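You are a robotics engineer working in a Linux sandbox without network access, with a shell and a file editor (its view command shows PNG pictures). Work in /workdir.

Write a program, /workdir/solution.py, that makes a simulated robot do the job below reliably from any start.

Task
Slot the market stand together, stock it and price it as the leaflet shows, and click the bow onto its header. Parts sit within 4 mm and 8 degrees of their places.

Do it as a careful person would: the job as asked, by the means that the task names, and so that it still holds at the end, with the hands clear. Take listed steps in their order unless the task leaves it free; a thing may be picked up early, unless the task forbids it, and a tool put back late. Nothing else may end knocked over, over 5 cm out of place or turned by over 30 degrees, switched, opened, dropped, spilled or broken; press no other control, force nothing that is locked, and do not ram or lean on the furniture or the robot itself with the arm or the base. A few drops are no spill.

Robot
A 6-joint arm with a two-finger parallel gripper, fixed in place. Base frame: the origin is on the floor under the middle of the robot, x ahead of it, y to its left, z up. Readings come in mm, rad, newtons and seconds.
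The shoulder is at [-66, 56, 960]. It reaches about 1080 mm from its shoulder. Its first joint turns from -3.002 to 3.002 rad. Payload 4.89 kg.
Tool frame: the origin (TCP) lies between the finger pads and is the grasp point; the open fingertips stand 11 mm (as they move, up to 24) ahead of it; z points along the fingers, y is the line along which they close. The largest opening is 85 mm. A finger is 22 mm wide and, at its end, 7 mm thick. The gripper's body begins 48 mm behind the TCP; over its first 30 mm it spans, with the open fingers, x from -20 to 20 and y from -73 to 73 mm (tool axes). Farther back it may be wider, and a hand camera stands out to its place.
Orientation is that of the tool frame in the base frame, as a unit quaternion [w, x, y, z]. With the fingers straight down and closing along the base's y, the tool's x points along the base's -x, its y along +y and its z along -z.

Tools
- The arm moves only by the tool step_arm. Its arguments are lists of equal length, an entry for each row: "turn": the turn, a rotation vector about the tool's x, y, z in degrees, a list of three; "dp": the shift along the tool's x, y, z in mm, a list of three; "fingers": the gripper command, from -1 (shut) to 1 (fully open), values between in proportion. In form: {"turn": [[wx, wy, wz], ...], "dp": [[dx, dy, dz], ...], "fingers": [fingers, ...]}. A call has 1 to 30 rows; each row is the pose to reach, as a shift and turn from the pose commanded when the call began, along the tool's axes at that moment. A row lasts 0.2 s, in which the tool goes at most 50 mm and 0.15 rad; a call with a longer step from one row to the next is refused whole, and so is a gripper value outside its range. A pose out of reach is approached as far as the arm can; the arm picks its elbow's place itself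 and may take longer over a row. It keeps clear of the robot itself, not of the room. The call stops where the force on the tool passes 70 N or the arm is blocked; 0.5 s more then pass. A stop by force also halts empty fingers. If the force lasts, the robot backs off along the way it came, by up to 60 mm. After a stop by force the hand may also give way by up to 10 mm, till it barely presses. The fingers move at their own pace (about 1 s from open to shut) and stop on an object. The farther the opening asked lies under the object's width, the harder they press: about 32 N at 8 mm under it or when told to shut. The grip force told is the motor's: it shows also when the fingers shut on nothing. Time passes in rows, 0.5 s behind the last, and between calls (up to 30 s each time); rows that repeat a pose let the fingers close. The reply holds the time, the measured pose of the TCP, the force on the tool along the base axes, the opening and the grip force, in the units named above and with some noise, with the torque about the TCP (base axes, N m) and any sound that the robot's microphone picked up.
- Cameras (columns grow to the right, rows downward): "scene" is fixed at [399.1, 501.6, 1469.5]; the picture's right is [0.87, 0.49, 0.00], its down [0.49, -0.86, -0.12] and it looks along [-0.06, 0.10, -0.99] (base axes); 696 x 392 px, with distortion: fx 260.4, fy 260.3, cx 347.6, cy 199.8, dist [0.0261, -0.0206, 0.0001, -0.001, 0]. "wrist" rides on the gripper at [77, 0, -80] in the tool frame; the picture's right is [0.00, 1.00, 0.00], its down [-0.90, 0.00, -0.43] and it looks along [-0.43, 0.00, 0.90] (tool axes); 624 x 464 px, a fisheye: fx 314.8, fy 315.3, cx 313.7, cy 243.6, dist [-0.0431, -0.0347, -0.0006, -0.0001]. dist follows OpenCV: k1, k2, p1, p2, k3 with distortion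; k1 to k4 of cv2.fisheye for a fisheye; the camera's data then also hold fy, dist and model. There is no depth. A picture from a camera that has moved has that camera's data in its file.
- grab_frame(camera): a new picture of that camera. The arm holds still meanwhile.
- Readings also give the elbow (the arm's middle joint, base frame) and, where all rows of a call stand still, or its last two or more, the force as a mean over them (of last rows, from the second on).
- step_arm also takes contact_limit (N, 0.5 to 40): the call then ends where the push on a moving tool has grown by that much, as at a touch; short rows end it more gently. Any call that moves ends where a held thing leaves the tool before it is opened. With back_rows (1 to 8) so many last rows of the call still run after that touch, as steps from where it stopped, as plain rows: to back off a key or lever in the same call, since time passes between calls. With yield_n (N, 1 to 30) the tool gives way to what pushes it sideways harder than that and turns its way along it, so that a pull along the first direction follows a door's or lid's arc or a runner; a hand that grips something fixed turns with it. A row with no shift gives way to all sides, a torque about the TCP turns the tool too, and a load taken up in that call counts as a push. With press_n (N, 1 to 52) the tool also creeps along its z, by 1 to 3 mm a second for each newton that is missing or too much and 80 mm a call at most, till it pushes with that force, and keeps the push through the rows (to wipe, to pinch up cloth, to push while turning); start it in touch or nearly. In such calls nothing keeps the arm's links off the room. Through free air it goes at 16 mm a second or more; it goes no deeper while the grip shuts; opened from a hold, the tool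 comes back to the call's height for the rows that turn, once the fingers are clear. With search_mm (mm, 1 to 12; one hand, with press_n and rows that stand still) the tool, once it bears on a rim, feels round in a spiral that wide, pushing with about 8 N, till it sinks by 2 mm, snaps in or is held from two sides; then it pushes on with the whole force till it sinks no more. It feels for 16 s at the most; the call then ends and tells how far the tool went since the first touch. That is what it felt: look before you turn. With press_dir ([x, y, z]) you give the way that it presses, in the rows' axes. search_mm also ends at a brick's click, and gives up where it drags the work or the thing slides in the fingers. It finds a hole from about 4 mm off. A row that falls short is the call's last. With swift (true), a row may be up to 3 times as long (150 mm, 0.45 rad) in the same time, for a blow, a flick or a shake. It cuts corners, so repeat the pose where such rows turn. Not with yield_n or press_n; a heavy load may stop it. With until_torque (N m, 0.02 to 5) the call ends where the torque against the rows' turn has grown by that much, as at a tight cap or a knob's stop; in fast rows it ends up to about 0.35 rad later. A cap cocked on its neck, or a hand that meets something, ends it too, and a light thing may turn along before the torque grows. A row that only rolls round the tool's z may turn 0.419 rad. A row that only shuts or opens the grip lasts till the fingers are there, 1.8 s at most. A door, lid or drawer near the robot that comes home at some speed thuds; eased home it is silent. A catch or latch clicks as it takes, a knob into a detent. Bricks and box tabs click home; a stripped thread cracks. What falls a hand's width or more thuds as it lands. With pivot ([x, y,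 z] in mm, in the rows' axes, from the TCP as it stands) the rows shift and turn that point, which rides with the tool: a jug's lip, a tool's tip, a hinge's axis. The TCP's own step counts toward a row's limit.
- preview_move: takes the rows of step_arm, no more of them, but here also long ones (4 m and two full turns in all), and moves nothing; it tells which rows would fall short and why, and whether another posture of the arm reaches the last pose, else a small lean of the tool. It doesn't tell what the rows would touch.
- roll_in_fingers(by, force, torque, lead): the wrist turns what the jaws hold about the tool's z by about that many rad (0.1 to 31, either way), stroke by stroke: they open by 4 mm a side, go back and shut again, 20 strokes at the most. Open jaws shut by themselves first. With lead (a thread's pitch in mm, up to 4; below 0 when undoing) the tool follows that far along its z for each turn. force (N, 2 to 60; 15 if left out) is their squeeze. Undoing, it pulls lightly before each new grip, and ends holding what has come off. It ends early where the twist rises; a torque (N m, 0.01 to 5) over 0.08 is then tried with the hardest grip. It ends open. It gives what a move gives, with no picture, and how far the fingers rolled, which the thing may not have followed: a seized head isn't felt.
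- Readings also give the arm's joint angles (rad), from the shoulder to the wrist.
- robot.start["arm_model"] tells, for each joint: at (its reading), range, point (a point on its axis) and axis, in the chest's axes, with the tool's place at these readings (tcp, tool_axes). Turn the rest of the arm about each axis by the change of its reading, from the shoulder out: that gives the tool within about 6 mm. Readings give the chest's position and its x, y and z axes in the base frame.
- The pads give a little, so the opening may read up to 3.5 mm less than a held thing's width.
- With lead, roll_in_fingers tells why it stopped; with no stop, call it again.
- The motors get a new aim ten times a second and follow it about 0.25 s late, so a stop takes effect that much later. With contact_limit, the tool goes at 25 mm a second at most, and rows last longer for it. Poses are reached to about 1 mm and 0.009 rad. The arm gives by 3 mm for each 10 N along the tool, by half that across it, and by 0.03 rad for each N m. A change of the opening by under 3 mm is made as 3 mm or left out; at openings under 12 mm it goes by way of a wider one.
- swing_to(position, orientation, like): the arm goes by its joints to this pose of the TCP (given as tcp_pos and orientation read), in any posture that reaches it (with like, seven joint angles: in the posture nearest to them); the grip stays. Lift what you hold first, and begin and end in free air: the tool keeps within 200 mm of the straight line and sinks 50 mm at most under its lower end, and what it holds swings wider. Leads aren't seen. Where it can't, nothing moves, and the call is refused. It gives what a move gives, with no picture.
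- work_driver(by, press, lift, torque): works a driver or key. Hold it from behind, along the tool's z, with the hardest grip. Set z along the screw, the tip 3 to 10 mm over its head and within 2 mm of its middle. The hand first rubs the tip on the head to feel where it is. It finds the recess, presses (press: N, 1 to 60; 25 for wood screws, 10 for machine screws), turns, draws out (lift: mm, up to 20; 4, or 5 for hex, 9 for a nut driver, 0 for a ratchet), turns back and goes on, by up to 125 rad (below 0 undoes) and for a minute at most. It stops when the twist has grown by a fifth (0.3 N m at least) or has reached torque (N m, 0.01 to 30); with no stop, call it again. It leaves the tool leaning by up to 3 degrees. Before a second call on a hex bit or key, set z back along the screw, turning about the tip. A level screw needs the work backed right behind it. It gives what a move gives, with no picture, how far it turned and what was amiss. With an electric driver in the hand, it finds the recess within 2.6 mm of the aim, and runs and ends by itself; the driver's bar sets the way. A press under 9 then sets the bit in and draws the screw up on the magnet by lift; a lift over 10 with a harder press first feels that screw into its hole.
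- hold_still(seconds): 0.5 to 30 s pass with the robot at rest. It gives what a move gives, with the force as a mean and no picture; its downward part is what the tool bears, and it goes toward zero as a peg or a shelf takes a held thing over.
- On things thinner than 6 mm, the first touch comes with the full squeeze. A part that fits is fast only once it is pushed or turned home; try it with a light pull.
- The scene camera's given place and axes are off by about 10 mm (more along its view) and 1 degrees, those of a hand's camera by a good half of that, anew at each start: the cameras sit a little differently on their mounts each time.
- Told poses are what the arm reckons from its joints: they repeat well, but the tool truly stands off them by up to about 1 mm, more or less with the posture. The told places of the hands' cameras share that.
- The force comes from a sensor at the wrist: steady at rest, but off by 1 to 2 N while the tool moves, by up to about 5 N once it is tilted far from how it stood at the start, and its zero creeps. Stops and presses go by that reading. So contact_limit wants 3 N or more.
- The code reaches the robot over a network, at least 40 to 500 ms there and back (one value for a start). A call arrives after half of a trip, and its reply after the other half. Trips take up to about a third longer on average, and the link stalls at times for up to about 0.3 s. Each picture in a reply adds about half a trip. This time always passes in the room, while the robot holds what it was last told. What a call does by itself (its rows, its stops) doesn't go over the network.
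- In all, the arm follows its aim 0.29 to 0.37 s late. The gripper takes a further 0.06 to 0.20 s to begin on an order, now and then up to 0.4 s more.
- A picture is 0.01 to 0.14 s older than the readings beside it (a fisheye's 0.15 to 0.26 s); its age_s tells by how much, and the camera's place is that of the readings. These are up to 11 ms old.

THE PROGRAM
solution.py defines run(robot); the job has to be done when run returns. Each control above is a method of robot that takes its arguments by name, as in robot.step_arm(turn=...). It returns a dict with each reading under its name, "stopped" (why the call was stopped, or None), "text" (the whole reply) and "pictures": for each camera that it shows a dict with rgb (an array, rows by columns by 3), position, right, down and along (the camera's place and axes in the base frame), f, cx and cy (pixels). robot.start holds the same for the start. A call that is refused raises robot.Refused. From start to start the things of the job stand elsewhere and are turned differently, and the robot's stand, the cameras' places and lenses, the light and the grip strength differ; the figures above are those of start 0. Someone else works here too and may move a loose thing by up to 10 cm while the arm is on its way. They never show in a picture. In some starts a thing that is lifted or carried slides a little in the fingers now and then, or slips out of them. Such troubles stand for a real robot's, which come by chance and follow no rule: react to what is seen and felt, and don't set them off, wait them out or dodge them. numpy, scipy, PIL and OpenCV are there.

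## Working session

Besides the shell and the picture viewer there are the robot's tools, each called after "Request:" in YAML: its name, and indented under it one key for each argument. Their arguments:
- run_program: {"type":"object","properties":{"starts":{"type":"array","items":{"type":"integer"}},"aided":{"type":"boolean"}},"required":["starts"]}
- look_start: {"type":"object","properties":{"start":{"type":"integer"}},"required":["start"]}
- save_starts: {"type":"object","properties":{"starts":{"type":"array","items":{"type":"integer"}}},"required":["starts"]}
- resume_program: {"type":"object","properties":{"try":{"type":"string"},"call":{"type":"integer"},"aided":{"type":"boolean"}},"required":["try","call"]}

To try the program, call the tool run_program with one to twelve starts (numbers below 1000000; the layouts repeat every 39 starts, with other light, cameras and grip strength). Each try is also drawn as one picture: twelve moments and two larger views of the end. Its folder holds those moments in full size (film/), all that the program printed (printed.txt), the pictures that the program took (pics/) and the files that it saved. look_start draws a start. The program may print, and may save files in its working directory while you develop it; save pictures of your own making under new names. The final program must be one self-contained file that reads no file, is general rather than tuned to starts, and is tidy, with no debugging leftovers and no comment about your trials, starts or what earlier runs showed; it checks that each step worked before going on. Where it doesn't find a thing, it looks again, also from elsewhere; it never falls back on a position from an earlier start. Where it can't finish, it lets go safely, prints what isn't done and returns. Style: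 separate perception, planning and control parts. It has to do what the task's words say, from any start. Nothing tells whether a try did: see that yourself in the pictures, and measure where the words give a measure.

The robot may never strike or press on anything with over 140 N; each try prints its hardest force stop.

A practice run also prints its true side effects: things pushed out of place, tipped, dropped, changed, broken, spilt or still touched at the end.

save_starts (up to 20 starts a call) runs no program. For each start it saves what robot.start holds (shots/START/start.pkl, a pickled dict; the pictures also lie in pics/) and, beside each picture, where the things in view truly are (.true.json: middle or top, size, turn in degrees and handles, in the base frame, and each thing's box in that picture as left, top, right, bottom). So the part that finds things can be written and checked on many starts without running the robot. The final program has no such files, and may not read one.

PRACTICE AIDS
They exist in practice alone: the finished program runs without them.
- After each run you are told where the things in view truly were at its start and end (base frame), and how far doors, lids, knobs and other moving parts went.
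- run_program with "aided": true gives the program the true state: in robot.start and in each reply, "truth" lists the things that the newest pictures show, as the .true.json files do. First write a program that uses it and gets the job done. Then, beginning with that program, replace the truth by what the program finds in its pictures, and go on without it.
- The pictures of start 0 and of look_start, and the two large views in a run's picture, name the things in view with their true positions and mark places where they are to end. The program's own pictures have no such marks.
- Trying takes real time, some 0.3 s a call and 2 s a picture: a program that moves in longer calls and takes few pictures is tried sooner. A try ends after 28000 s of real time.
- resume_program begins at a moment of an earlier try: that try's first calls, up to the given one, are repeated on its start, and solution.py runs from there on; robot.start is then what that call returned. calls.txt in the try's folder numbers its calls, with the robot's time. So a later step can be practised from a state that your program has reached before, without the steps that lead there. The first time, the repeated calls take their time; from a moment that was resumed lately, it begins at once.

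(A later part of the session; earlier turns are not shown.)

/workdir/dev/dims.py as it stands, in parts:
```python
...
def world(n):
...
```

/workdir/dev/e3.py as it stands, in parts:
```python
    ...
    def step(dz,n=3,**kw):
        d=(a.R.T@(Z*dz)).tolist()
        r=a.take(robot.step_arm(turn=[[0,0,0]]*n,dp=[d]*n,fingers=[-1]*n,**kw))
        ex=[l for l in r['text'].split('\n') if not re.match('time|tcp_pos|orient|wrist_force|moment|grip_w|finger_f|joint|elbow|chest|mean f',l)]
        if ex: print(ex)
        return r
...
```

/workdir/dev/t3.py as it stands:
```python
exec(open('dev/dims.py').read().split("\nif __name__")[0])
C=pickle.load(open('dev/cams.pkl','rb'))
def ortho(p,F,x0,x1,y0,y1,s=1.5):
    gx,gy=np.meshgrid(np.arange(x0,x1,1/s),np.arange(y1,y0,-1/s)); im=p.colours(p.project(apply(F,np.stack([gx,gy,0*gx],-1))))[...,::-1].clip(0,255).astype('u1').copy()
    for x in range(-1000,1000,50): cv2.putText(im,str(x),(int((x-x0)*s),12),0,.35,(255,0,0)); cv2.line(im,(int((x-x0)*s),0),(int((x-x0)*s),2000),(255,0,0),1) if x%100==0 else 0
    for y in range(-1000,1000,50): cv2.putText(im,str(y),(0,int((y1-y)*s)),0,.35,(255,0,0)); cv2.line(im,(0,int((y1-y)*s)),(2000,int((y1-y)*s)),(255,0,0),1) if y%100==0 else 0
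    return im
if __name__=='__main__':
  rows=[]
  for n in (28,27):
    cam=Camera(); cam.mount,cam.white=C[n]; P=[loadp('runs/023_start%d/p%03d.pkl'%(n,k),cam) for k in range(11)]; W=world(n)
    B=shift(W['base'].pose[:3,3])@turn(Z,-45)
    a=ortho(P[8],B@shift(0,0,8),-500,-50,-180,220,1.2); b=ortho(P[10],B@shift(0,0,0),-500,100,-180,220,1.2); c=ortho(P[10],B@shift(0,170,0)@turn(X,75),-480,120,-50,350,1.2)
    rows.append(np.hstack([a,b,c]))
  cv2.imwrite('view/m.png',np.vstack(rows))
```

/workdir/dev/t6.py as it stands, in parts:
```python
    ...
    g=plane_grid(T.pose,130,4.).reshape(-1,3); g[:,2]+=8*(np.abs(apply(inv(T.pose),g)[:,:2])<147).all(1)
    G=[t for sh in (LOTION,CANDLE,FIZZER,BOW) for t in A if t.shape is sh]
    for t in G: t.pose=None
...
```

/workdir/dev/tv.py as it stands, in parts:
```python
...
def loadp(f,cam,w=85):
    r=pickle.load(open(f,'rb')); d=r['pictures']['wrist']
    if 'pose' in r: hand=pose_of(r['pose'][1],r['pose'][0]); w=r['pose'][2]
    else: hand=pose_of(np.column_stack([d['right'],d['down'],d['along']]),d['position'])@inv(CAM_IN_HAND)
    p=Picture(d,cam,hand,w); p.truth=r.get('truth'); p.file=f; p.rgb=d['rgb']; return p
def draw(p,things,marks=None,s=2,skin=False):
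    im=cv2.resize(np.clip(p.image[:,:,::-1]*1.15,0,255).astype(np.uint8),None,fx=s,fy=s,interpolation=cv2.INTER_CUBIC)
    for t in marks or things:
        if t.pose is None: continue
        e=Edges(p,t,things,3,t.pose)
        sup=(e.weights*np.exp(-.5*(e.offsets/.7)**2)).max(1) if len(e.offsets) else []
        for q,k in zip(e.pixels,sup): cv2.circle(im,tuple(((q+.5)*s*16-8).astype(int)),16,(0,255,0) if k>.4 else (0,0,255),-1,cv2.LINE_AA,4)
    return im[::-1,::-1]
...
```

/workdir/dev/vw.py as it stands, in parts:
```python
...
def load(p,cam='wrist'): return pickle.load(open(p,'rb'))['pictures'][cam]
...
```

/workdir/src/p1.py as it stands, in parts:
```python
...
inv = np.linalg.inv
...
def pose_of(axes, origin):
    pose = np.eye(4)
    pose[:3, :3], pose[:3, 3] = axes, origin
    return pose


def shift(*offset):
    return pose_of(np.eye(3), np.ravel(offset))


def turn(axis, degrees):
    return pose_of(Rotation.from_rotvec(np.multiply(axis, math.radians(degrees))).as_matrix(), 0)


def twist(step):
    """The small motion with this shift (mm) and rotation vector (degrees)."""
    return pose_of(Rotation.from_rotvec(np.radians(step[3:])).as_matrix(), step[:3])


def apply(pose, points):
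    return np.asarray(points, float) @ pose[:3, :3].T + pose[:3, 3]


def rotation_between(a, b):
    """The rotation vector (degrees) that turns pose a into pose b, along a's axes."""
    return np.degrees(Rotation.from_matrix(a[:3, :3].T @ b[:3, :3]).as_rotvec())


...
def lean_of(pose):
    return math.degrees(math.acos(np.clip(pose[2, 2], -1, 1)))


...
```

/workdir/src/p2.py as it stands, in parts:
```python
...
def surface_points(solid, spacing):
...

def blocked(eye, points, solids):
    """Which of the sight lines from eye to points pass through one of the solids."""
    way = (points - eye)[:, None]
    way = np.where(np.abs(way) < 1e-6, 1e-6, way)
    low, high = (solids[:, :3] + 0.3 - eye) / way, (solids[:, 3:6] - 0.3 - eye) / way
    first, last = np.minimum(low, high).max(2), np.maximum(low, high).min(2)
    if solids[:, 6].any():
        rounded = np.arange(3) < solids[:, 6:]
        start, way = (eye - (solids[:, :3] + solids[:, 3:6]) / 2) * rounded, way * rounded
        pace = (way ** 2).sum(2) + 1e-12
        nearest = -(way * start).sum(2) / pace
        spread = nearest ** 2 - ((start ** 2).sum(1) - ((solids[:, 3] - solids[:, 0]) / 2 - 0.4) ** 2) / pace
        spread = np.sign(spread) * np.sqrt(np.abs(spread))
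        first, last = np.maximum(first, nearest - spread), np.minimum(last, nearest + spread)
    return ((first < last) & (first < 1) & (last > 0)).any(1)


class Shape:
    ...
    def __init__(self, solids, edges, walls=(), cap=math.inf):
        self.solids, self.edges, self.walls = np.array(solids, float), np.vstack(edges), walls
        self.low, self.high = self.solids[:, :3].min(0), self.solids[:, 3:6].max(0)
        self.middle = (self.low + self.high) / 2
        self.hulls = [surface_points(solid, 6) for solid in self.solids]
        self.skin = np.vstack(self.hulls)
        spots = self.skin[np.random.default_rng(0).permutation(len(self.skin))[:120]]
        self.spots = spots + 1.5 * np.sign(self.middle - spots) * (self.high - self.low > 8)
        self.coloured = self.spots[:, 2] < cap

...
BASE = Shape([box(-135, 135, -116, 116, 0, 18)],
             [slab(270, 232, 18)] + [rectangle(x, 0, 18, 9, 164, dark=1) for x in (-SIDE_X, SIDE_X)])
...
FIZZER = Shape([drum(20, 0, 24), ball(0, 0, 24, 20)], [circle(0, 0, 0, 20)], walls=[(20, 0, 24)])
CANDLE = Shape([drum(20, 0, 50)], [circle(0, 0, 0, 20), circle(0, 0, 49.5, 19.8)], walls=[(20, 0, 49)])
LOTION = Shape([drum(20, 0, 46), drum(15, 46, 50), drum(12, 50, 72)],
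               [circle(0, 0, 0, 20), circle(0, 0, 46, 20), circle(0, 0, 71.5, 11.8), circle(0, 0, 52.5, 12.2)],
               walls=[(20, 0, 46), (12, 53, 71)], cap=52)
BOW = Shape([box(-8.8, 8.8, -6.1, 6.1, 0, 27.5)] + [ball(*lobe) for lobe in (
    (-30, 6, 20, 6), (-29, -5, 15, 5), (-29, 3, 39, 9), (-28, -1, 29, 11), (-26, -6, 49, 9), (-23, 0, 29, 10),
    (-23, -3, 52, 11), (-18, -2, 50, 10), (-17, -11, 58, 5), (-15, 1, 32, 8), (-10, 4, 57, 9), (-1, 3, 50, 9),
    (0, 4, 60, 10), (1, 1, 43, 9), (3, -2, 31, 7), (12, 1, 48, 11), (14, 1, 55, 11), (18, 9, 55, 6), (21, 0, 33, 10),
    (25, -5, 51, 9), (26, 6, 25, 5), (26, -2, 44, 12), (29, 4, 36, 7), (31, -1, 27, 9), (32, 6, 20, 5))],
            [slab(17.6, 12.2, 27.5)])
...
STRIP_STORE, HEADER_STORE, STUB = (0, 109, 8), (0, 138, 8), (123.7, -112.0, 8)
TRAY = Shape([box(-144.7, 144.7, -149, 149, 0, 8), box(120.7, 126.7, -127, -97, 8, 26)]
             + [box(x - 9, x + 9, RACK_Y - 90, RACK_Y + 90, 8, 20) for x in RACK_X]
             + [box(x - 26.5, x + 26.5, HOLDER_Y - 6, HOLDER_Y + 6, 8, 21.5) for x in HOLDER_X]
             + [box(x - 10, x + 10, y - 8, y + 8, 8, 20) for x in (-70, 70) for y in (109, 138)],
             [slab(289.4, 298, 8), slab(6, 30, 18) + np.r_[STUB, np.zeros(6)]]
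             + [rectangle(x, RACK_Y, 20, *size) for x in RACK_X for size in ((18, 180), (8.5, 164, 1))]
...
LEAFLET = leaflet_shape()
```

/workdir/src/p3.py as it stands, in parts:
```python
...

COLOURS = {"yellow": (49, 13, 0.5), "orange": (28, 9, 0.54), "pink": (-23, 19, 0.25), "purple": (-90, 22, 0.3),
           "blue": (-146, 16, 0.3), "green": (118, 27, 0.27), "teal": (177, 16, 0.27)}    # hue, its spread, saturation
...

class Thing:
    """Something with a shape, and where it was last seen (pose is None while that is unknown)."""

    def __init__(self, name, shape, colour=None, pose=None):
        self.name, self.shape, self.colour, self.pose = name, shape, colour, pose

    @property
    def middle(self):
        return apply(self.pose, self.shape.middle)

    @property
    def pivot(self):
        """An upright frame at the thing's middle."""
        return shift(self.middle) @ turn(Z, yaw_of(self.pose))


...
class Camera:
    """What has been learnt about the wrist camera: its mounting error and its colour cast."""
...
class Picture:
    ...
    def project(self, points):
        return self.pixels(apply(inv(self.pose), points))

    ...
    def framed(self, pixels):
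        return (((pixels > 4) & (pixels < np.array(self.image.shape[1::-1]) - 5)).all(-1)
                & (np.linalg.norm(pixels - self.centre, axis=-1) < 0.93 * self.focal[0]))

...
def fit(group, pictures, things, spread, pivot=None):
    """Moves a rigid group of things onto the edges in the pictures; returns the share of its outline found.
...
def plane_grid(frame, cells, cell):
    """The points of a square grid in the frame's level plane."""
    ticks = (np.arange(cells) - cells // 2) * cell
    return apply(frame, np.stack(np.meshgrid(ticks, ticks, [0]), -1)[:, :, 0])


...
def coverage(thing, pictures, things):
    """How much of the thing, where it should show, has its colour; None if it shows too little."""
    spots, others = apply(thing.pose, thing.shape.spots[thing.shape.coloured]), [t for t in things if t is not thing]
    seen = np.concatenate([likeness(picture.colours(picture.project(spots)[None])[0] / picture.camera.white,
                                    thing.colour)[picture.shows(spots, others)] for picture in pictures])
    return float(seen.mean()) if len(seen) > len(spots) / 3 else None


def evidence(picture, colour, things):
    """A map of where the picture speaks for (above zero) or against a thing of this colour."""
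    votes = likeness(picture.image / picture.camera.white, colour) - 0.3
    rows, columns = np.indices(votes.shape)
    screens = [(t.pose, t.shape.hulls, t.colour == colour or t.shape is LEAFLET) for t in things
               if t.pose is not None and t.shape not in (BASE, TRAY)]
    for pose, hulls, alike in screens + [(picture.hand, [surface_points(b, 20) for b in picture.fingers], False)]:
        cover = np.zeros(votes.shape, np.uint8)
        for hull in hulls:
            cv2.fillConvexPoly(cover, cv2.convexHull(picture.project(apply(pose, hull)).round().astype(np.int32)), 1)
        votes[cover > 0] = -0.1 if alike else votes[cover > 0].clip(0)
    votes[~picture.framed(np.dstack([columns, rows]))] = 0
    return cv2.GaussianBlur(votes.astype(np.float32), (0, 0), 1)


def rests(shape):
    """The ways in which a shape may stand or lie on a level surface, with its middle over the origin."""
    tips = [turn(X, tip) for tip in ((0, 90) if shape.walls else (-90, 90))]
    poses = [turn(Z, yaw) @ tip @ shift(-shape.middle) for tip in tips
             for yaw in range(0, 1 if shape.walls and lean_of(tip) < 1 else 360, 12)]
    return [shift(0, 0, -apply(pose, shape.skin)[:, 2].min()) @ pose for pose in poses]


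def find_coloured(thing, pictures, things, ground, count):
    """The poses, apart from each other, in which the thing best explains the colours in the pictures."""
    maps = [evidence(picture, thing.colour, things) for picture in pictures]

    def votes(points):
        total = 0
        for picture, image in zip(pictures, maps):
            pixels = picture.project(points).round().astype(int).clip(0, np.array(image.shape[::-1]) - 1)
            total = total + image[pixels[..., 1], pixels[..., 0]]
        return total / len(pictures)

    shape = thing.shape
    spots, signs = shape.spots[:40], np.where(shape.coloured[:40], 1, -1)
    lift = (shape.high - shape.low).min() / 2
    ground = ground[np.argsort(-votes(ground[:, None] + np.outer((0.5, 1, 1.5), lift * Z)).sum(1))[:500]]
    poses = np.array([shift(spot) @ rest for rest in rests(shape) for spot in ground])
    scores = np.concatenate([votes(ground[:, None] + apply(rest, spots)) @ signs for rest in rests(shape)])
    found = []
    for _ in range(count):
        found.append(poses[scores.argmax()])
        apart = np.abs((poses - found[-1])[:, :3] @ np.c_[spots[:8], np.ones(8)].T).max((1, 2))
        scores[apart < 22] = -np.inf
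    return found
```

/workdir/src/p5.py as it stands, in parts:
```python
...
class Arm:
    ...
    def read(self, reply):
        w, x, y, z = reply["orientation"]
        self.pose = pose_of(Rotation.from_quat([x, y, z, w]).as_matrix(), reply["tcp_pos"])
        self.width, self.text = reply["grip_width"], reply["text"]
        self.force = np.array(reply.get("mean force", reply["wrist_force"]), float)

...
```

View /workdir/view/m.png

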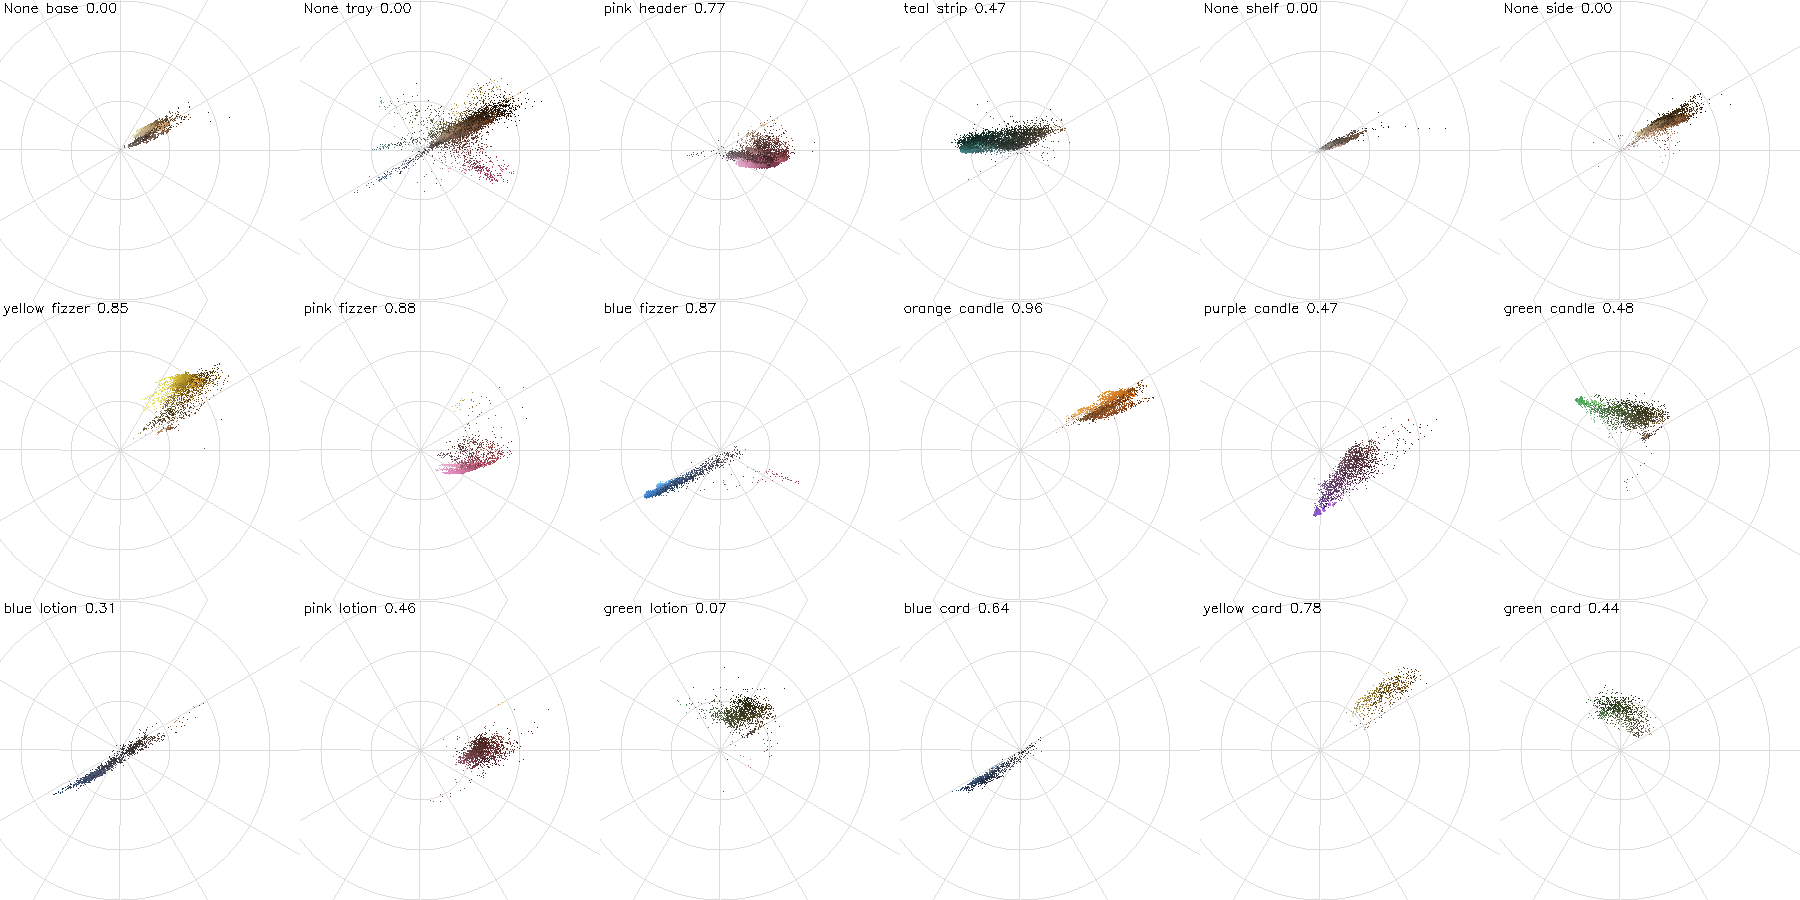

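```bash
cd /workdir && python - <<'E'
s=open('/workdir/src/p3.py').read()
a=s.index('COLOURS = {'); b=s.index('class Thing')
s=s[:a]+'''COLOURS = {"yellow": (0.42, 1.3, 0.17, 0.7), "orange": (0.72, 1.5, -0.17, 0.13),    # ranges of warmth and tint
           "pink": (0.12, 0.95, -0.95, -0.18), "purple": (-0.5, 0.22, -0.8, -0.22),
           "blue": (-1.1, -0.1, -0.18, 0.09), "green": (-0.2, 0.42, 0.2, 0.9), "teal": (-0.7, 0.02, 0.1, 0.4)}


def likeness(rgb, colour):
    """How well white-balanced pixels match a colour, from 0 to 1.

    Shade and light bounced off the wood change a pixel's warmth but hardly its green or magenta tint.
    """
    level = np.abs(rgb).mean(-1)
    warmth, tint = rgb @ (0.883, -0.035, -0.848) / (level + 25), rgb @ (-0.469, 1.0, -0.531) / (level + 6)
    cold, warm, magenta, green = COLOURS[colour]
    inside = np.minimum(np.minimum(warmth - cold, warm - warmth), np.minimum(tint - magenta, green - tint))
    return np.clip(inside / 0.12 + 0.5, 0, 1)


'''+s[b:]
open('/workdir/src/p3.py','w').write(s)
E
cat > dev/t8.py <<'E'
exec(open('dev/tv.py').read()); D=pickle.load(open('dev/cols.pkl','rb'))
print(list(COLOURS))
for k,v in D.items():
    l=v.mean(1); w=v@(0.883,-0.035,-0.848)/(l+25); t=v@(-0.469,1.0,-0.531)/(l+6)
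    print('%-7s%-7s'%k,np.percentile(w,[5,50,95]),np.percentile(t,[5,50,95]),np.array([likeness(v,c).mean() for c in COLOURS]))
E
python dev/t8.py; sed -i 's/(LOTION,CANDLE,FIZZER,BOW)/(CANDLE,FIZZER,BOW,LOTION)/' dev/t6.py; python dev/t6.py 31 26 19
```

```text
['yellow', 'orange', 'pink', 'purple', 'blue', 'green', 'teal']
None   base    [0.22 0.3  0.4 ] [-0.    0.06  0.08] [0. 0. 0. 0. 0. 0. 0.]
None   tray    [0.16 0.36 0.55] [-0.12 -0.01  0.07] [0.01 0.   0.04 0.   0.01 0.01 0.01]
pink   header  [0.11 0.27 0.43] [-0.38 -0.31 -0.12] [0.   0.   0.83 0.16 0.   0.   0.  ]
teal   strip   [-0.4  -0.16  0.18] [0.03 0.2  0.31] [0.   0.   0.   0.   0.02 0.13 0.71]
None   shelf   [-0.01  0.03  0.2 ] [-0.04 -0.    0.01] [0. 0. 0. 0. 0. 0. 0.]
None   side    [0.27 0.39 0.55] [-0.02  0.04  0.07] [0. 0. 0. 0. 0. 0. 0.]
yellow fizzer  [0.44 0.75 0.88] [0.04 0.29 0.37] [0.79 0.02 0.   0.   0.   0.01 0.  ]
pink   fizzer  [0.17 0.29 0.51] [-0.42 -0.38 -0.2 ] [0.01 0.   0.94 0.16 0.   0.   0.  ]
blue   fizzer  [-0.76 -0.63 -0.07] [-0.12 -0.07 -0.04] [0.   0.   0.01 0.01 0.93 0.   0.  ]
orange candle  [0.61 0.83 1.03] [-0.11 -0.02  0.06] [0.   0.75 0.   0.   0.   0.   0.  ]
purple candle  [-0.31 -0.01  0.34] [-0.55 -0.4  -0.18] [0.   0.   0.31 0.75 0.   0.   0.  ]
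green  candle  [-0.12  0.15  0.36] [0.04 0.33 0.63] [0.01 0.   0.   0.   0.   0.73 0.02]
blue   lotion  [-0.42 -0.16  0.26] [-0.12 -0.08 -0.01] [0.   0.   0.   0.   0.58 0.   0.  ]
pink   lotion  [0.3  0.42 0.6 ] [-0.43 -0.3  -0.19] [0.   0.   0.94 0.01 0.   0.   0.  ]
green  lotion  [0.12 0.29 0.44] [0.01 0.21 0.37] [0.04 0.   0.01 0.   0.   0.53 0.  ]
blue   card    [-0.48 -0.31  0.01] [-0.12 -0.07 -0.03] [0.   0.   0.   0.   0.85 0.   0.  ]
yellow card    [0.46 0.63 0.85] [0.07 0.21 0.28] [0.68 0.04 0.   0.   0.   0.01 0.  ]
green  card    [0.01 0.15 0.28] [0.08 0.34 0.51] [0.   0.   0.   0.   0.   0.79 0.05]
31
   orange candle 0.59/0.72(-39,-10,0) 0.20/0.56(-42,-2,89) 0.19/0.55(-45,-3,89)
   purple candle 0.55/0.84(22,-10,0) 0.26/0.71(29,5,89) 0.25/0.72(28,3,89)
   green candle 0.58/0.77(84,-11,0) 0.27/0.73(92,2,89) 0.27/0.67(86,1,89)
   yellow fizzer 0.58/0.90(-39,-76,0) 0.32/0.79(-40,-78,89) 0.32/0.80(-38,-76,89)
   pink fizzer 0.60/1.00(157,-128,89) 0.54/0.99(156,-128,0) 0.54/0.97(168,-128,89)
   blue fizzer 0.65/0.97(85,-76,0) 0.45/0.87(83,-76,89) 0.41/0.89(85,-75,89)
   pink bow 0.22/0.57(11,66,105) 0.20/0.56(36,52,104) 0.19/0.53(23,59,77)
   blue lotion 0.55/0.58(-39,55,0) 0.27/0.53(-19,48,89) 0.22/0.59(-34,55,89)
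   pink lotion 0.33/0.83(22,-75,0) 0.25/0.68(22,-75,89) 0.24/0.65(21,-77,89)
   green lotion 0.51/0.51(84,55,0) 0.24/0.53(90,67,89) 0.27/0.48(77,40,89)
5.9232072830200195
26
   orange candle 0.58/0.85(-39,-11,0) 0.20/0.62(-43,-3,89) 0.19/0.60(-42,-2,89)
   purple candle 0.53/0.88(22,-11,0) 0.23/0.64(20,0,89) 0.23/0.65(24,-3,89)
   green candle 0.64/0.88(93,-5,0) 0.24/0.66(92,-6,89) 0.23/0.70(101,2,89)
   yellow fizzer 0.59/1.00(-40,-77,0) 0.39/0.86(-40,-79,89) 0.34/0.87(-41,-77,89)
   pink fizzer 0.53/0.97(171,-106,89) 0.50/0.98(171,-92,0) 0.49/0.97(172,-105,89)
   blue fizzer 0.71/0.99(84,-77,0) 0.46/0.90(85,-78,89) 0.43/0.88(84,-77,89)
   pink bow 0.19/0.66(37,-66,102) 0.19/0.53(8,-67,91) 0.16/0.55(40,-80,92)
   blue lotion 0.53/0.57(-39,55,0) 0.23/0.50(-40,58,89) 0.21/0.51(-34,60,89)
   pink lotion 0.60/0.61(22,54,0) 0.34/0.85(172,-86,89) 0.36/0.61(157,-79,89)
   green lotion 0.58/0.54(84,54,0) 0.20/0.52(81,56,89) 0.20/0.52(82,49,89)
6.684872388839722
19
   orange candle 0.54/0.74(-39,-10,0) 0.19/0.58(-41,-12,89) 0.17/0.56(-42,-2,89)
   purple candle 0.55/0.84(22,-10,0) 0.20/0.65(29,1,89) 0.20/0.65(23,-2,89)
   green candle 0.64/0.89(98,0,0) 0.26/0.73(105,9,89) 0.25/0.69(98,10,89)
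   yellow fizzer 0.57/0.97(-39,-76,0) 0.33/0.86(-41,-77,89) 0.32/0.85(-39,-77,89)
   pink fizzer 0.60/0.95(22,-77,0) 0.44/0.87(130,-90,0) 0.42/0.83(129,-122,89)
   blue fizzer 0.67/0.98(84,-76,0) 0.48/0.91(86,-77,89) 0.41/0.88(83,-75,89)
   pink bow 0.34/0.95(141,-109,53) 0.33/0.89(149,-114,75) 0.32/0.86(149,-113,77)
   blue lotion 0.52/0.59(-39,55,0) 0.24/0.55(-32,60,89) 0.22/0.55(-40,59,89)
   pink lotion 0.59/0.65(22,55,0) 0.21/0.67(23,49,89) 0.22/0.63(22,50,89)
   green lotion 0.53/0.52(84,55,0) 0.22/0.60(83,41,89) 0.22/0.58(81,49,89)
7.205172777175903
```

```bash
cd /workdir && python - <<'E'
s=open('/workdir/src/p2.py').read()
s=s.replace('''        spots = self.skin[np.random.default_rng(0).permutation(len(self.skin))[:120]]
''','''        spots = scattered(self.skin, 100)
''')
s=s.replace('''def blocked(''','''def scattered(points, count):
    """So many of the points, each as far as can be from those before it."""
    chosen, gaps = [], np.full(len(points), np.inf)
    for _ in range(count):
        chosen.append(points[gaps.argmax()])
        gaps = np.minimum(gaps, np.linalg.norm(points - chosen[-1], axis=1))
    return np.array(chosen)


def blocked(''')
open('/workdir/src/p2.py','w').write(s)
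s=open('/workdir/src/p3.py').read()
s=s.replace('"orange": (0.72,','"orange": (0.66,').replace('(0.12, 0.95, -0.95, -0.18)','(0.1, 1.0, -1.1, -0.16)').replace('(-0.2, 0.42, 0.2, 0.9)','(-0.2, 0.44, 0.18, 0.9)')
a=s.index('def find_coloured')
s=s[:a]+'''def find_coloured(thing, pictures, things, ground, count):
    """The poses, apart from each other, in which the thing best explains the colours in the pictures.

    ground holds the points on which it may rest; unless it stands upright, it may lean on something, too.
    """
    shape, random = thing.shape, np.random.default_rng(0)
    maps = [evidence(picture, thing.colour, things) for picture in pictures]

    def votes(points):
        total = 0
        for picture, image in zip(pictures, maps):
            pixels = picture.project(points).round().astype(int).clip(0, np.array(image.shape[::-1]) - 1)
            total = total + image[pixels[..., 1], pixels[..., 0]]
        return total / len(pictures)

    def merit(poses, spots):
        return votes(apply_all(poses, shape.spots[:spots])) @ np.where(shape.coloured[:spots], 1, -1) / spots

    lift = (shape.high - shape.low).min() / 2
    ground = ground[np.argsort(-votes(ground[:, None] + np.outer((0.5, 1, 1.5), lift * Z)).sum(1))[:400]]
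    poses = np.array([shift(spot) for spot in ground]) @ np.array(rests(shape))[:, None]
    poses, scores, found = np.vstack(poses), np.concatenate([merit(some, 40) for some in poses]), []
    for _ in range(count):
        pose = poses[scores.argmax()]
        scores[np.abs(apply_all(poses - pose, shape.spots[:8])).max((1, 2)) < 22] = -np.inf
        for scale in (10, 8, 6, 4, 3, 2) if lean_of(pose) > 1 else ():
            steps = scale * random.standard_normal((200, 6)) * (0.5, 0.5, 0.5, 1, 1, 1)
            trials = pose @ shift(shape.middle) @ twist(steps) @ shift(-shape.middle)
            pose = trials[merit(trials, 100).argmax()]
        found.append(pose)
    return found


'''
open('/workdir/src/p3.py','w').write(s)
s=open('/workdir/src/p1.py').read()
s=s.replace('''    pose = np.eye(4)
    pose[:3, :3], pose[:3, 3] = axes, origin
''','''    pose = np.tile(np.eye(4), np.shape(axes)[:-2] + (1, 1))
    pose[..., :3, :3], pose[..., :3, 3] = axes, origin
''')
s=s.replace("np.radians(step[3:])).as_matrix(), step[:3])","np.radians(step[..., 3:])).as_matrix(), step[..., :3])")
s=s.replace('''def rotation_between''','''def apply_all(poses, points):
    return points @ np.swapaxes(poses[..., :3, :3], -1, -2) + poses[..., None, :3, 3]


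def rotation_between''')
open('/workdir/src/p1.py','w').write(s)
E
cat > dev/t6.py <<'E'
exec(open('dev/t3.py').read().split("\nif __name__")[0])
ims=[]
for n in map(int,sys.argv[1:]):
    cam=Camera(); cam.mount,cam.white=C[n]; P=[loadp('runs/023_start%d/p%03d.pkl'%(n,k),cam) for k in (2,3,4)]; W=world(n); t0=time.time()
    W['leaf']=Thing('leaflet',LEAFLET,None,shift(W['base'].pose[:3,3])@turn(Z,-45)@shift(-215,133,0))
    o='%d leaf %.2f'%(n,fit([W['leaf']],[loadp('runs/023_start%d/p%03d.pkl'%(n,k),cam) for k in (0,1,6,9,10)],list(W.values()),(15,10,0,0,0,3)))+' v %.0f'%(W['leaf'].pose[:3,3]@V)
    W['bow']=Thing('bow',BOW,'pink'); A=list(W.values()); T=W['tray']; fit([T],P,A,(3,3,0,0,0,1))
    g=plane_grid(T.pose,130,4.).reshape(-1,3); g[:,2]+=8*(np.abs(apply(inv(T.pose),g)[:,:2])<147).all(1)
    G=[t for sh in (BOW,CANDLE,FIZZER,LOTION) for t in A if t.shape is sh]
    for t in G: t.pose=None
    for t in G:
        R=[]
        for T0 in find_coloured(t,P,A,g,8 if t.shape is BOW else 4)+([T.pose@shift(STUB)@shift(0,0,8.3)@turn(Z,a) for a in(90,-90)] if t.shape is BOW else []):
            t.pose=T0; up=lean_of(T0)<1
            s=fit([t],P,A,(2,4,1,4,4,3) if up and t.shape is BOW else (3,3,0,0,0,0) if up else (3,3,3,5,5,5)); c=coverage(t,P,A) or 0
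            R.append((s*c,s,c,t.pose))
        R.sort(key=lambda r:-r[0]); t.pose=R[0][3]
        f=lambda r:'%.2f/%.2f(%d,%d,%d)'%(r[1],r[2],*apply(inv(T.pose)@r[3],t.shape.middle)[:2],lean_of(r[3]))
        if t.shape is BOW: o+=' bow '+' '.join(map(f,R[:3]))
        elif lean_of(t.pose)>1 or R[1][0]>.7*R[0][0] or R[0][0]<.25: o+=' | '+t.colour+t.name+f(R[0])+f(R[1])
    print(o,round(time.time()-t0)); c=(np.array([624,464])-P[1].project(W['bow'].middle))*3; c=c.astype(int); ims.append(np.pad(draw(P[1],A,G,3),((200,200),(200,200),(0,0)))[c[1]+40:c[1]+360,c[0]+40:c[0]+360])
while len(ims)%6: ims.append(0*ims[0])
cv2.imwrite('view/m.png',np.vstack([np.hstack(ims[i:i+6]) for i in range(0,len(ims),6)]))
E
python dev/t6.py 31 22 9 28 19 26 27 34 38 29 10
```

```text
31 leaf 0.64 v 986 bow 0.53/0.96(164,-142,82) 0.52/0.96(164,-142,83) 0.50/0.99(174,-135,136) | orangecandle0.72/0.89(-39,-10,178)0.68/0.90(-39,-10,0) | purplecandle0.65/0.92(26,0,23)0.63/0.94(23,-2,19) | greencandle0.72/0.97(92,1,155)0.67/0.97(92,1,156) | bluefizzer0.74/0.97(84,-77,19)0.72/0.98(84,-77,20) | pinklotion0.59/0.74(22,55,0)0.44/0.69(24,76,113) 6
22 leaf 0.60 v 786 bow 0.63/0.98(124,-111,1) 0.51/0.98(121,-111,3) 0.45/0.98(137,-112,23) | orangecandle0.64/0.96(-40,-6,9)0.64/0.94(-39,-4,166) | purplecandle0.70/0.96(25,-3,16)0.67/0.97(26,-2,163) | greencandle0.71/0.99(91,-1,159)0.70/0.98(90,-2,163) | yellowfizzer0.64/0.96(-40,-76,175)0.59/0.96(-39,-77,0) | bluefizzer0.75/1.00(83,-77,18)0.75/0.98(85,-76,9) 6
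9 leaf 0.57 v 830 bow 0.60/0.99(125,-110,0) 0.43/0.99(135,-106,13) 0.41/0.98(132,-104,25) | orangecandle0.67/0.98(-39,-10,0)0.64/0.99(-43,0,18) | purplecandle0.66/0.94(23,0,18)0.65/0.94(22,-1,18) | greencandle0.64/0.96(90,0,20)0.60/0.96(88,0,161) | yellowfizzer0.51/0.80(-40,-76,0)0.43/0.77(-41,-72,35) | pinkfizzer0.68/1.00(22,-76,0)0.67/1.00(22,-74,169) | bluefizzer0.52/0.95(84,-76,0)0.47/0.91(86,-73,29) | bluelotion0.47/0.54(-39,56,0)0.45/0.48(-46,71,153) | greenlotion0.45/0.52(84,55,0)0.22/0.50(83,65,68) 6
28 leaf 0.67 v 834 bow 0.69/0.97(124,-110,0) 0.56/0.98(121,-110,4) 0.53/0.98(126,-112,152) | orangecandle0.81/1.00(-44,-3,166)0.78/0.99(-47,-2,18) | purplecandle0.82/0.97(23,0,159)0.80/0.97(22,0,20) | greencandle0.83/1.00(91,-1,19)0.81/0.99(90,-3,165) | pinkfizzer0.54/1.00(25,-71,80)0.59/0.91(23,-76,45) | bluefizzer0.74/1.00(84,-76,0)0.67/1.00(93,-80,82) 5
19 leaf 0.63 v 934 bow 0.66/0.97(124,-110,0) 0.54/0.98(121,-110,3) 0.49/1.00(134,-108,53) | orangecandle0.59/0.81(-39,-10,0)0.57/0.83(-38,-8,175) | purplecandle0.66/0.85(22,-10,0)0.62/0.89(26,0,158) | greencandle0.66/0.98(105,5,155)0.67/0.95(106,9,23) | yellowfizzer0.61/0.96(-39,-76,14)0.62/0.93(-42,-74,166) | bluefizzer0.75/0.98(83,-76,18)0.69/0.98(82,-77,22) 6
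26 leaf 0.65 v 834 bow 0.53/1.00(177,-106,79) 0.53/0.98(171,-96,42) 0.51/0.99(170,-99,54) | orangecandle0.73/0.91(-39,-10,1)0.67/0.89(-44,-2,162) | purplecandle0.67/0.93(24,-3,168)0.67/0.89(26,0,19) | greencandle0.66/0.89(93,-5,0)0.63/0.92(104,4,158) | bluefizzer0.74/0.99(85,-78,21)0.71/0.98(84,-77,0) 6
27 leaf 0.71 v 937 bow 0.50/0.98(164,-30,126) 0.50/0.97(164,-28,127) 0.50/0.97(168,-29,44) | orangecandle0.67/0.87(-39,-11,0)0.66/0.82(-42,-3,167) | purplecandle0.80/0.94(22,-3,15)0.82/0.92(22,0,20) | greencandle0.73/0.94(89,-2,162)0.71/0.92(90,-1,19) | pinkfizzer0.60/0.94(22,-76,0)0.49/0.81(23,-74,85) | bluefizzer0.80/0.95(83,-77,17)0.76/0.94(84,-77,0) | bluelotion0.48/0.47(-40,55,0)0.29/0.46(-43,63,153) | pinklotion0.54/0.87(34,60,87)0.67/0.69(22,55,0) 6
34 leaf 0.63 v 834 bow 0.65/0.99(125,-111,0) 0.52/0.95(124,-111,2) 0.47/0.97(128,-111,9) | orangecandle0.77/0.95(-45,-3,163)0.76/0.95(-45,-5,15) | purplecandle0.68/0.94(20,-4,167)0.69/0.91(18,-3,18) | greencandle0.62/0.87(84,-11,0)0.57/0.92(89,-5,161) | yellowfizzer0.60/0.94(-40,-77,0)0.57/0.94(-42,-77,169) | pinkfizzer0.55/0.98(21,-77,0)0.49/0.88(20,-75,50) 6
38 leaf 0.67 v 933 bow 0.55/0.93(159,-121,104) 0.49/0.93(164,-130,78) 0.47/0.95(168,-123,127) | orangecandle0.74/0.88(-39,9,22)0.75/0.86(-39,9,23) | purplecandle0.75/0.98(23,-3,15)0.73/0.98(23,-2,163) | greencandle0.63/0.93(92,-3,21)0.61/0.94(87,-3,164) | yellowfizzer0.63/0.94(-40,-76,0)0.60/0.91(-39,-75,25) | bluefizzer0.71/0.97(84,-77,0)0.66/0.93(83,-76,38) 6
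29 leaf 0.68 v 840 bow 0.67/0.98(125,-110,0) 0.53/0.97(127,-110,5) 0.51/0.98(123,-111,7) | orangecandle0.78/1.00(-47,-1,159)0.77/0.99(-47,-3,20) | purplecandle0.72/0.99(20,-2,164)0.69/0.99(20,-2,14) | greencandle0.59/0.92(89,-1,165)0.55/0.94(89,-2,12) | yellowfizzer0.72/0.98(-40,-77,13)0.71/0.96(-40,-77,6) | bluefizzer0.76/0.99(84,-76,0)0.65/0.92(82,-71,159) 6
10 leaf 0.62 v 933 bow 0.53/0.93(160,-145,92) 0.52/0.93(160,-145,92) 0.44/0.99(167,-145,43) | purplecandle0.65/0.93(23,10,22)0.62/0.92(21,8,161) | greencandle0.77/0.99(95,2,26)0.72/1.00(93,1,160) | yellowfizzer0.55/0.86(-39,-76,0)0.49/0.80(-40,-72,34) | bluefizzer0.80/0.88(91,-78,73)0.61/0.97(84,-76,0) | greenlotion0.50/0.53(92,74,150)0.48/0.50(85,55,0) 6
```

View /workdir/view/m.png

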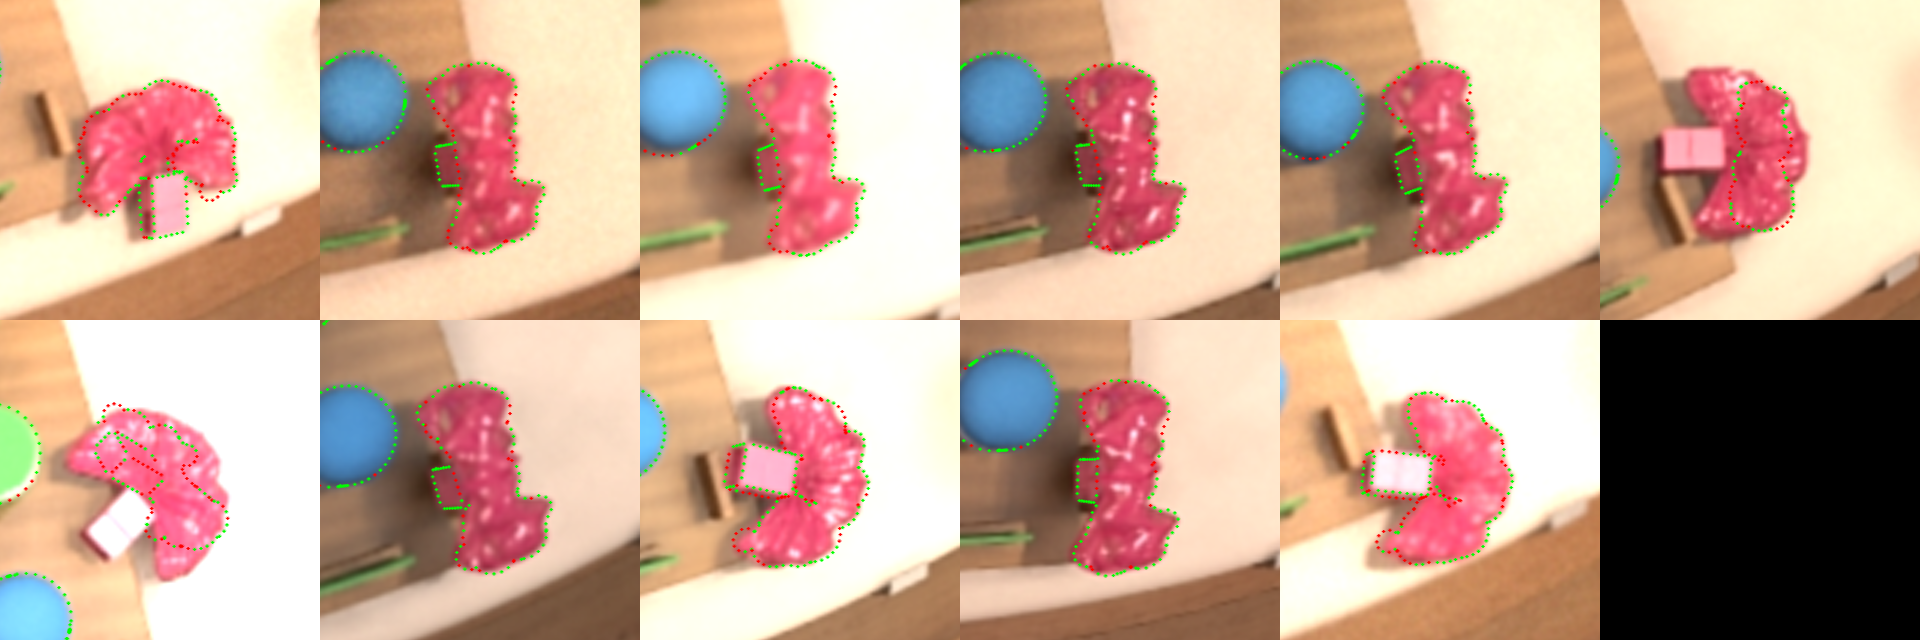

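```bash
cd /workdir && python - <<'E'
s=open('/workdir/src/p3.py').read()
a=s.index('def evidence')
s=s[:a]+'''def silhouette(picture, pose, hulls):
    cover = np.zeros(picture.image.shape[:2], np.uint8)
    for hull in hulls:
        cv2.fillConvexPoly(cover, cv2.convexHull(picture.project(apply(pose, hull)).round().astype(np.int32)), 1)
    return cover > 0


def evidence(picture, colour, things):
    """A map of where the picture speaks for (above zero) or against a thing of this colour."""
    votes = likeness(picture.image / picture.camera.white, colour) - 0.3
    screens = [(t.pose, t.shape.hulls, t.colour == colour or t.shape is LEAFLET) for t in things
               if t.pose is not None and t.shape not in (BASE, TRAY)]
    for pose, hulls, alike in screens + [(picture.hand, [surface_points(b, 20) for b in picture.fingers], False)]:
        cover = silhouette(picture, pose, hulls)
        votes[cover] = -0.1 if alike else votes[cover].clip(0)
    votes[~picture.framed(np.indices(votes.shape[::-1]).T)] = 0
    return cv2.GaussianBlur(votes.astype(np.float32), (0, 0), 1)


def rests(shape):
    """The ways in which a shape may stand or lie on a level surface, with its middle over the origin."""
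    tips = (0, 90) if shape.walls else (-105, -75, 75, 105) if shape is BOW else (-90, 90)
    poses = [turn(Z, yaw) @ turn(X, tip) @ shift(-shape.middle)
             for tip in tips for yaw in range(0, 360 if tip else 1, 12)]
    return np.array([shift(0, 0, -apply(pose, shape.skin)[:, 2].min()) @ pose for pose in poses])


def colour_guesses(shape, pictures, maps, ground, count):
    """The poses, apart from each other, in which the shape lies best within the evidence for it."""

    def votes(points):
        pixels = [picture.project(points).round().astype(int) for picture in pictures]
        return sum(image[at[..., 1].clip(0, len(image) - 1), at[..., 0].clip(0, len(image.T) - 1)]
                   for image, at in zip(maps, pixels))

    lift = (shape.high - shape.low).min() / 2
    ground = ground[np.argsort(-votes(ground[:, None] + np.outer((0.5, 1, 1.5), lift * Z)).sum(1))[:400]]
    poses = np.array([shift(spot) for spot in ground]) @ rests(shape)[:, None]
    scores = np.concatenate([votes(apply_all(some, shape.spots[:40])) @ np.where(shape.coloured[:40], 1, -1)
                             for some in poses])
    poses, guesses = np.vstack(poses), []
    for _ in range(count):
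        guesses.append(poses[scores.argmax()])
        scores[np.abs(apply_all(poses - guesses[-1], shape.spots[:8])).max((1, 2)) < 22] = -np.inf
    return guesses


def find_coloured(thing, pictures, things, ground, guesses=()):
    """Gives a thing the pose that best explains the pictures; returns the share of its outline found.

    ground holds the points on which it may rest, guesses some poses to try beside those.
    """
    thing.pose, shape, trials = None, thing.shape, []
    maps = [evidence(picture, thing.colour, things) for picture in pictures]
    for thing.pose in list(guesses) + colour_guesses(shape, pictures, maps, ground, 10 if shape is BOW else 5):
        upright = lean_of(thing.pose) < 1
        if shape is BOW:
            fit([thing], pictures, things, (4, 2, 1, 4, 4, 3) if upright else (4, 4, 5, 10, 10, 6))
        support = fit([thing], pictures, things, (2, 2, 2, 4, 4, 3) if shape is BOW else
                      (3, 3, 0, 0, 0, 0) if upright else (3, 3, 2, 2, 2, 6))
        explained = sum(image[silhouette(picture, thing.pose, shape.hulls)].sum()
                        for picture, image in zip(pictures, maps))
        trials.append((support * max(explained, 0) * (1.2 if upright else 1), support, thing.pose))
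    _, support, thing.pose = max(trials, key=lambda trial: trial[0])
    return support


'''
s=s.replace("    return support\n\n\n","    global TRIALS; TRIALS=trials\n    return support\n\n\n") if 0 else s
open('/workdir/src/p3.py','w').write(s)
s=open('/workdir/dev/t6.py').read()
a=s.index('        R=[]'); b=s.index('    print(o,')
s=s[:a]+'''        s=find_coloured(t,P,A,g,[T.pose@shift(STUB)@shift(0,0,8.3)@turn(Z,a) for a in(90,-90)] if t.shape is BOW else []); c=coverage(t,P,A) or 0
        if lean_of(t.pose)>1 or s<.45 or c<.45 or t.shape is BOW: o+=' | '+t.colour+t.name+' %.2f/%.2f(%d,%d,%d)'%(s,c,*apply(inv(T.pose),t.middle)[:2],lean_of(t.pose))
'''+s[b:]
open('/workdir/dev/t6.py','w').write(s)
E
python dev/t6.py 31 22 9 28 19 26 27 34 38 29 10
```

```text
31 leaf 0.64 v 986 | pinkbow 0.52/0.96(163,-142,83) 6
22 leaf 0.60 v 786 | pinkbow 0.63/0.98(124,-111,1) 6
9 leaf 0.57 v 830 | pinkbow 0.60/0.99(125,-110,0) | greenlotion 0.45/0.51(84,55,0) 6
28 leaf 0.67 v 834 | pinkbow 0.69/0.97(124,-110,0) 6
19 leaf 0.63 v 934 | pinkbow 0.66/0.97(124,-110,1) 6
26 leaf 0.65 v 834 | pinkbow 0.59/0.96(158,-98,90) 6
27 leaf 0.71 v 937 | pinkbow 0.60/0.92(156,-35,88) 6
34 leaf 0.63 v 834 | pinkbow 0.65/0.99(125,-111,0) 6
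38 leaf 0.67 v 933 | pinkbow 0.57/0.94(159,-121,104) 6
29 leaf 0.68 v 840 | pinkbow 0.66/0.98(125,-110,0) 7
10 leaf 0.62 v 933 | pinkbow 0.53/0.93(160,-145,93) 6
```

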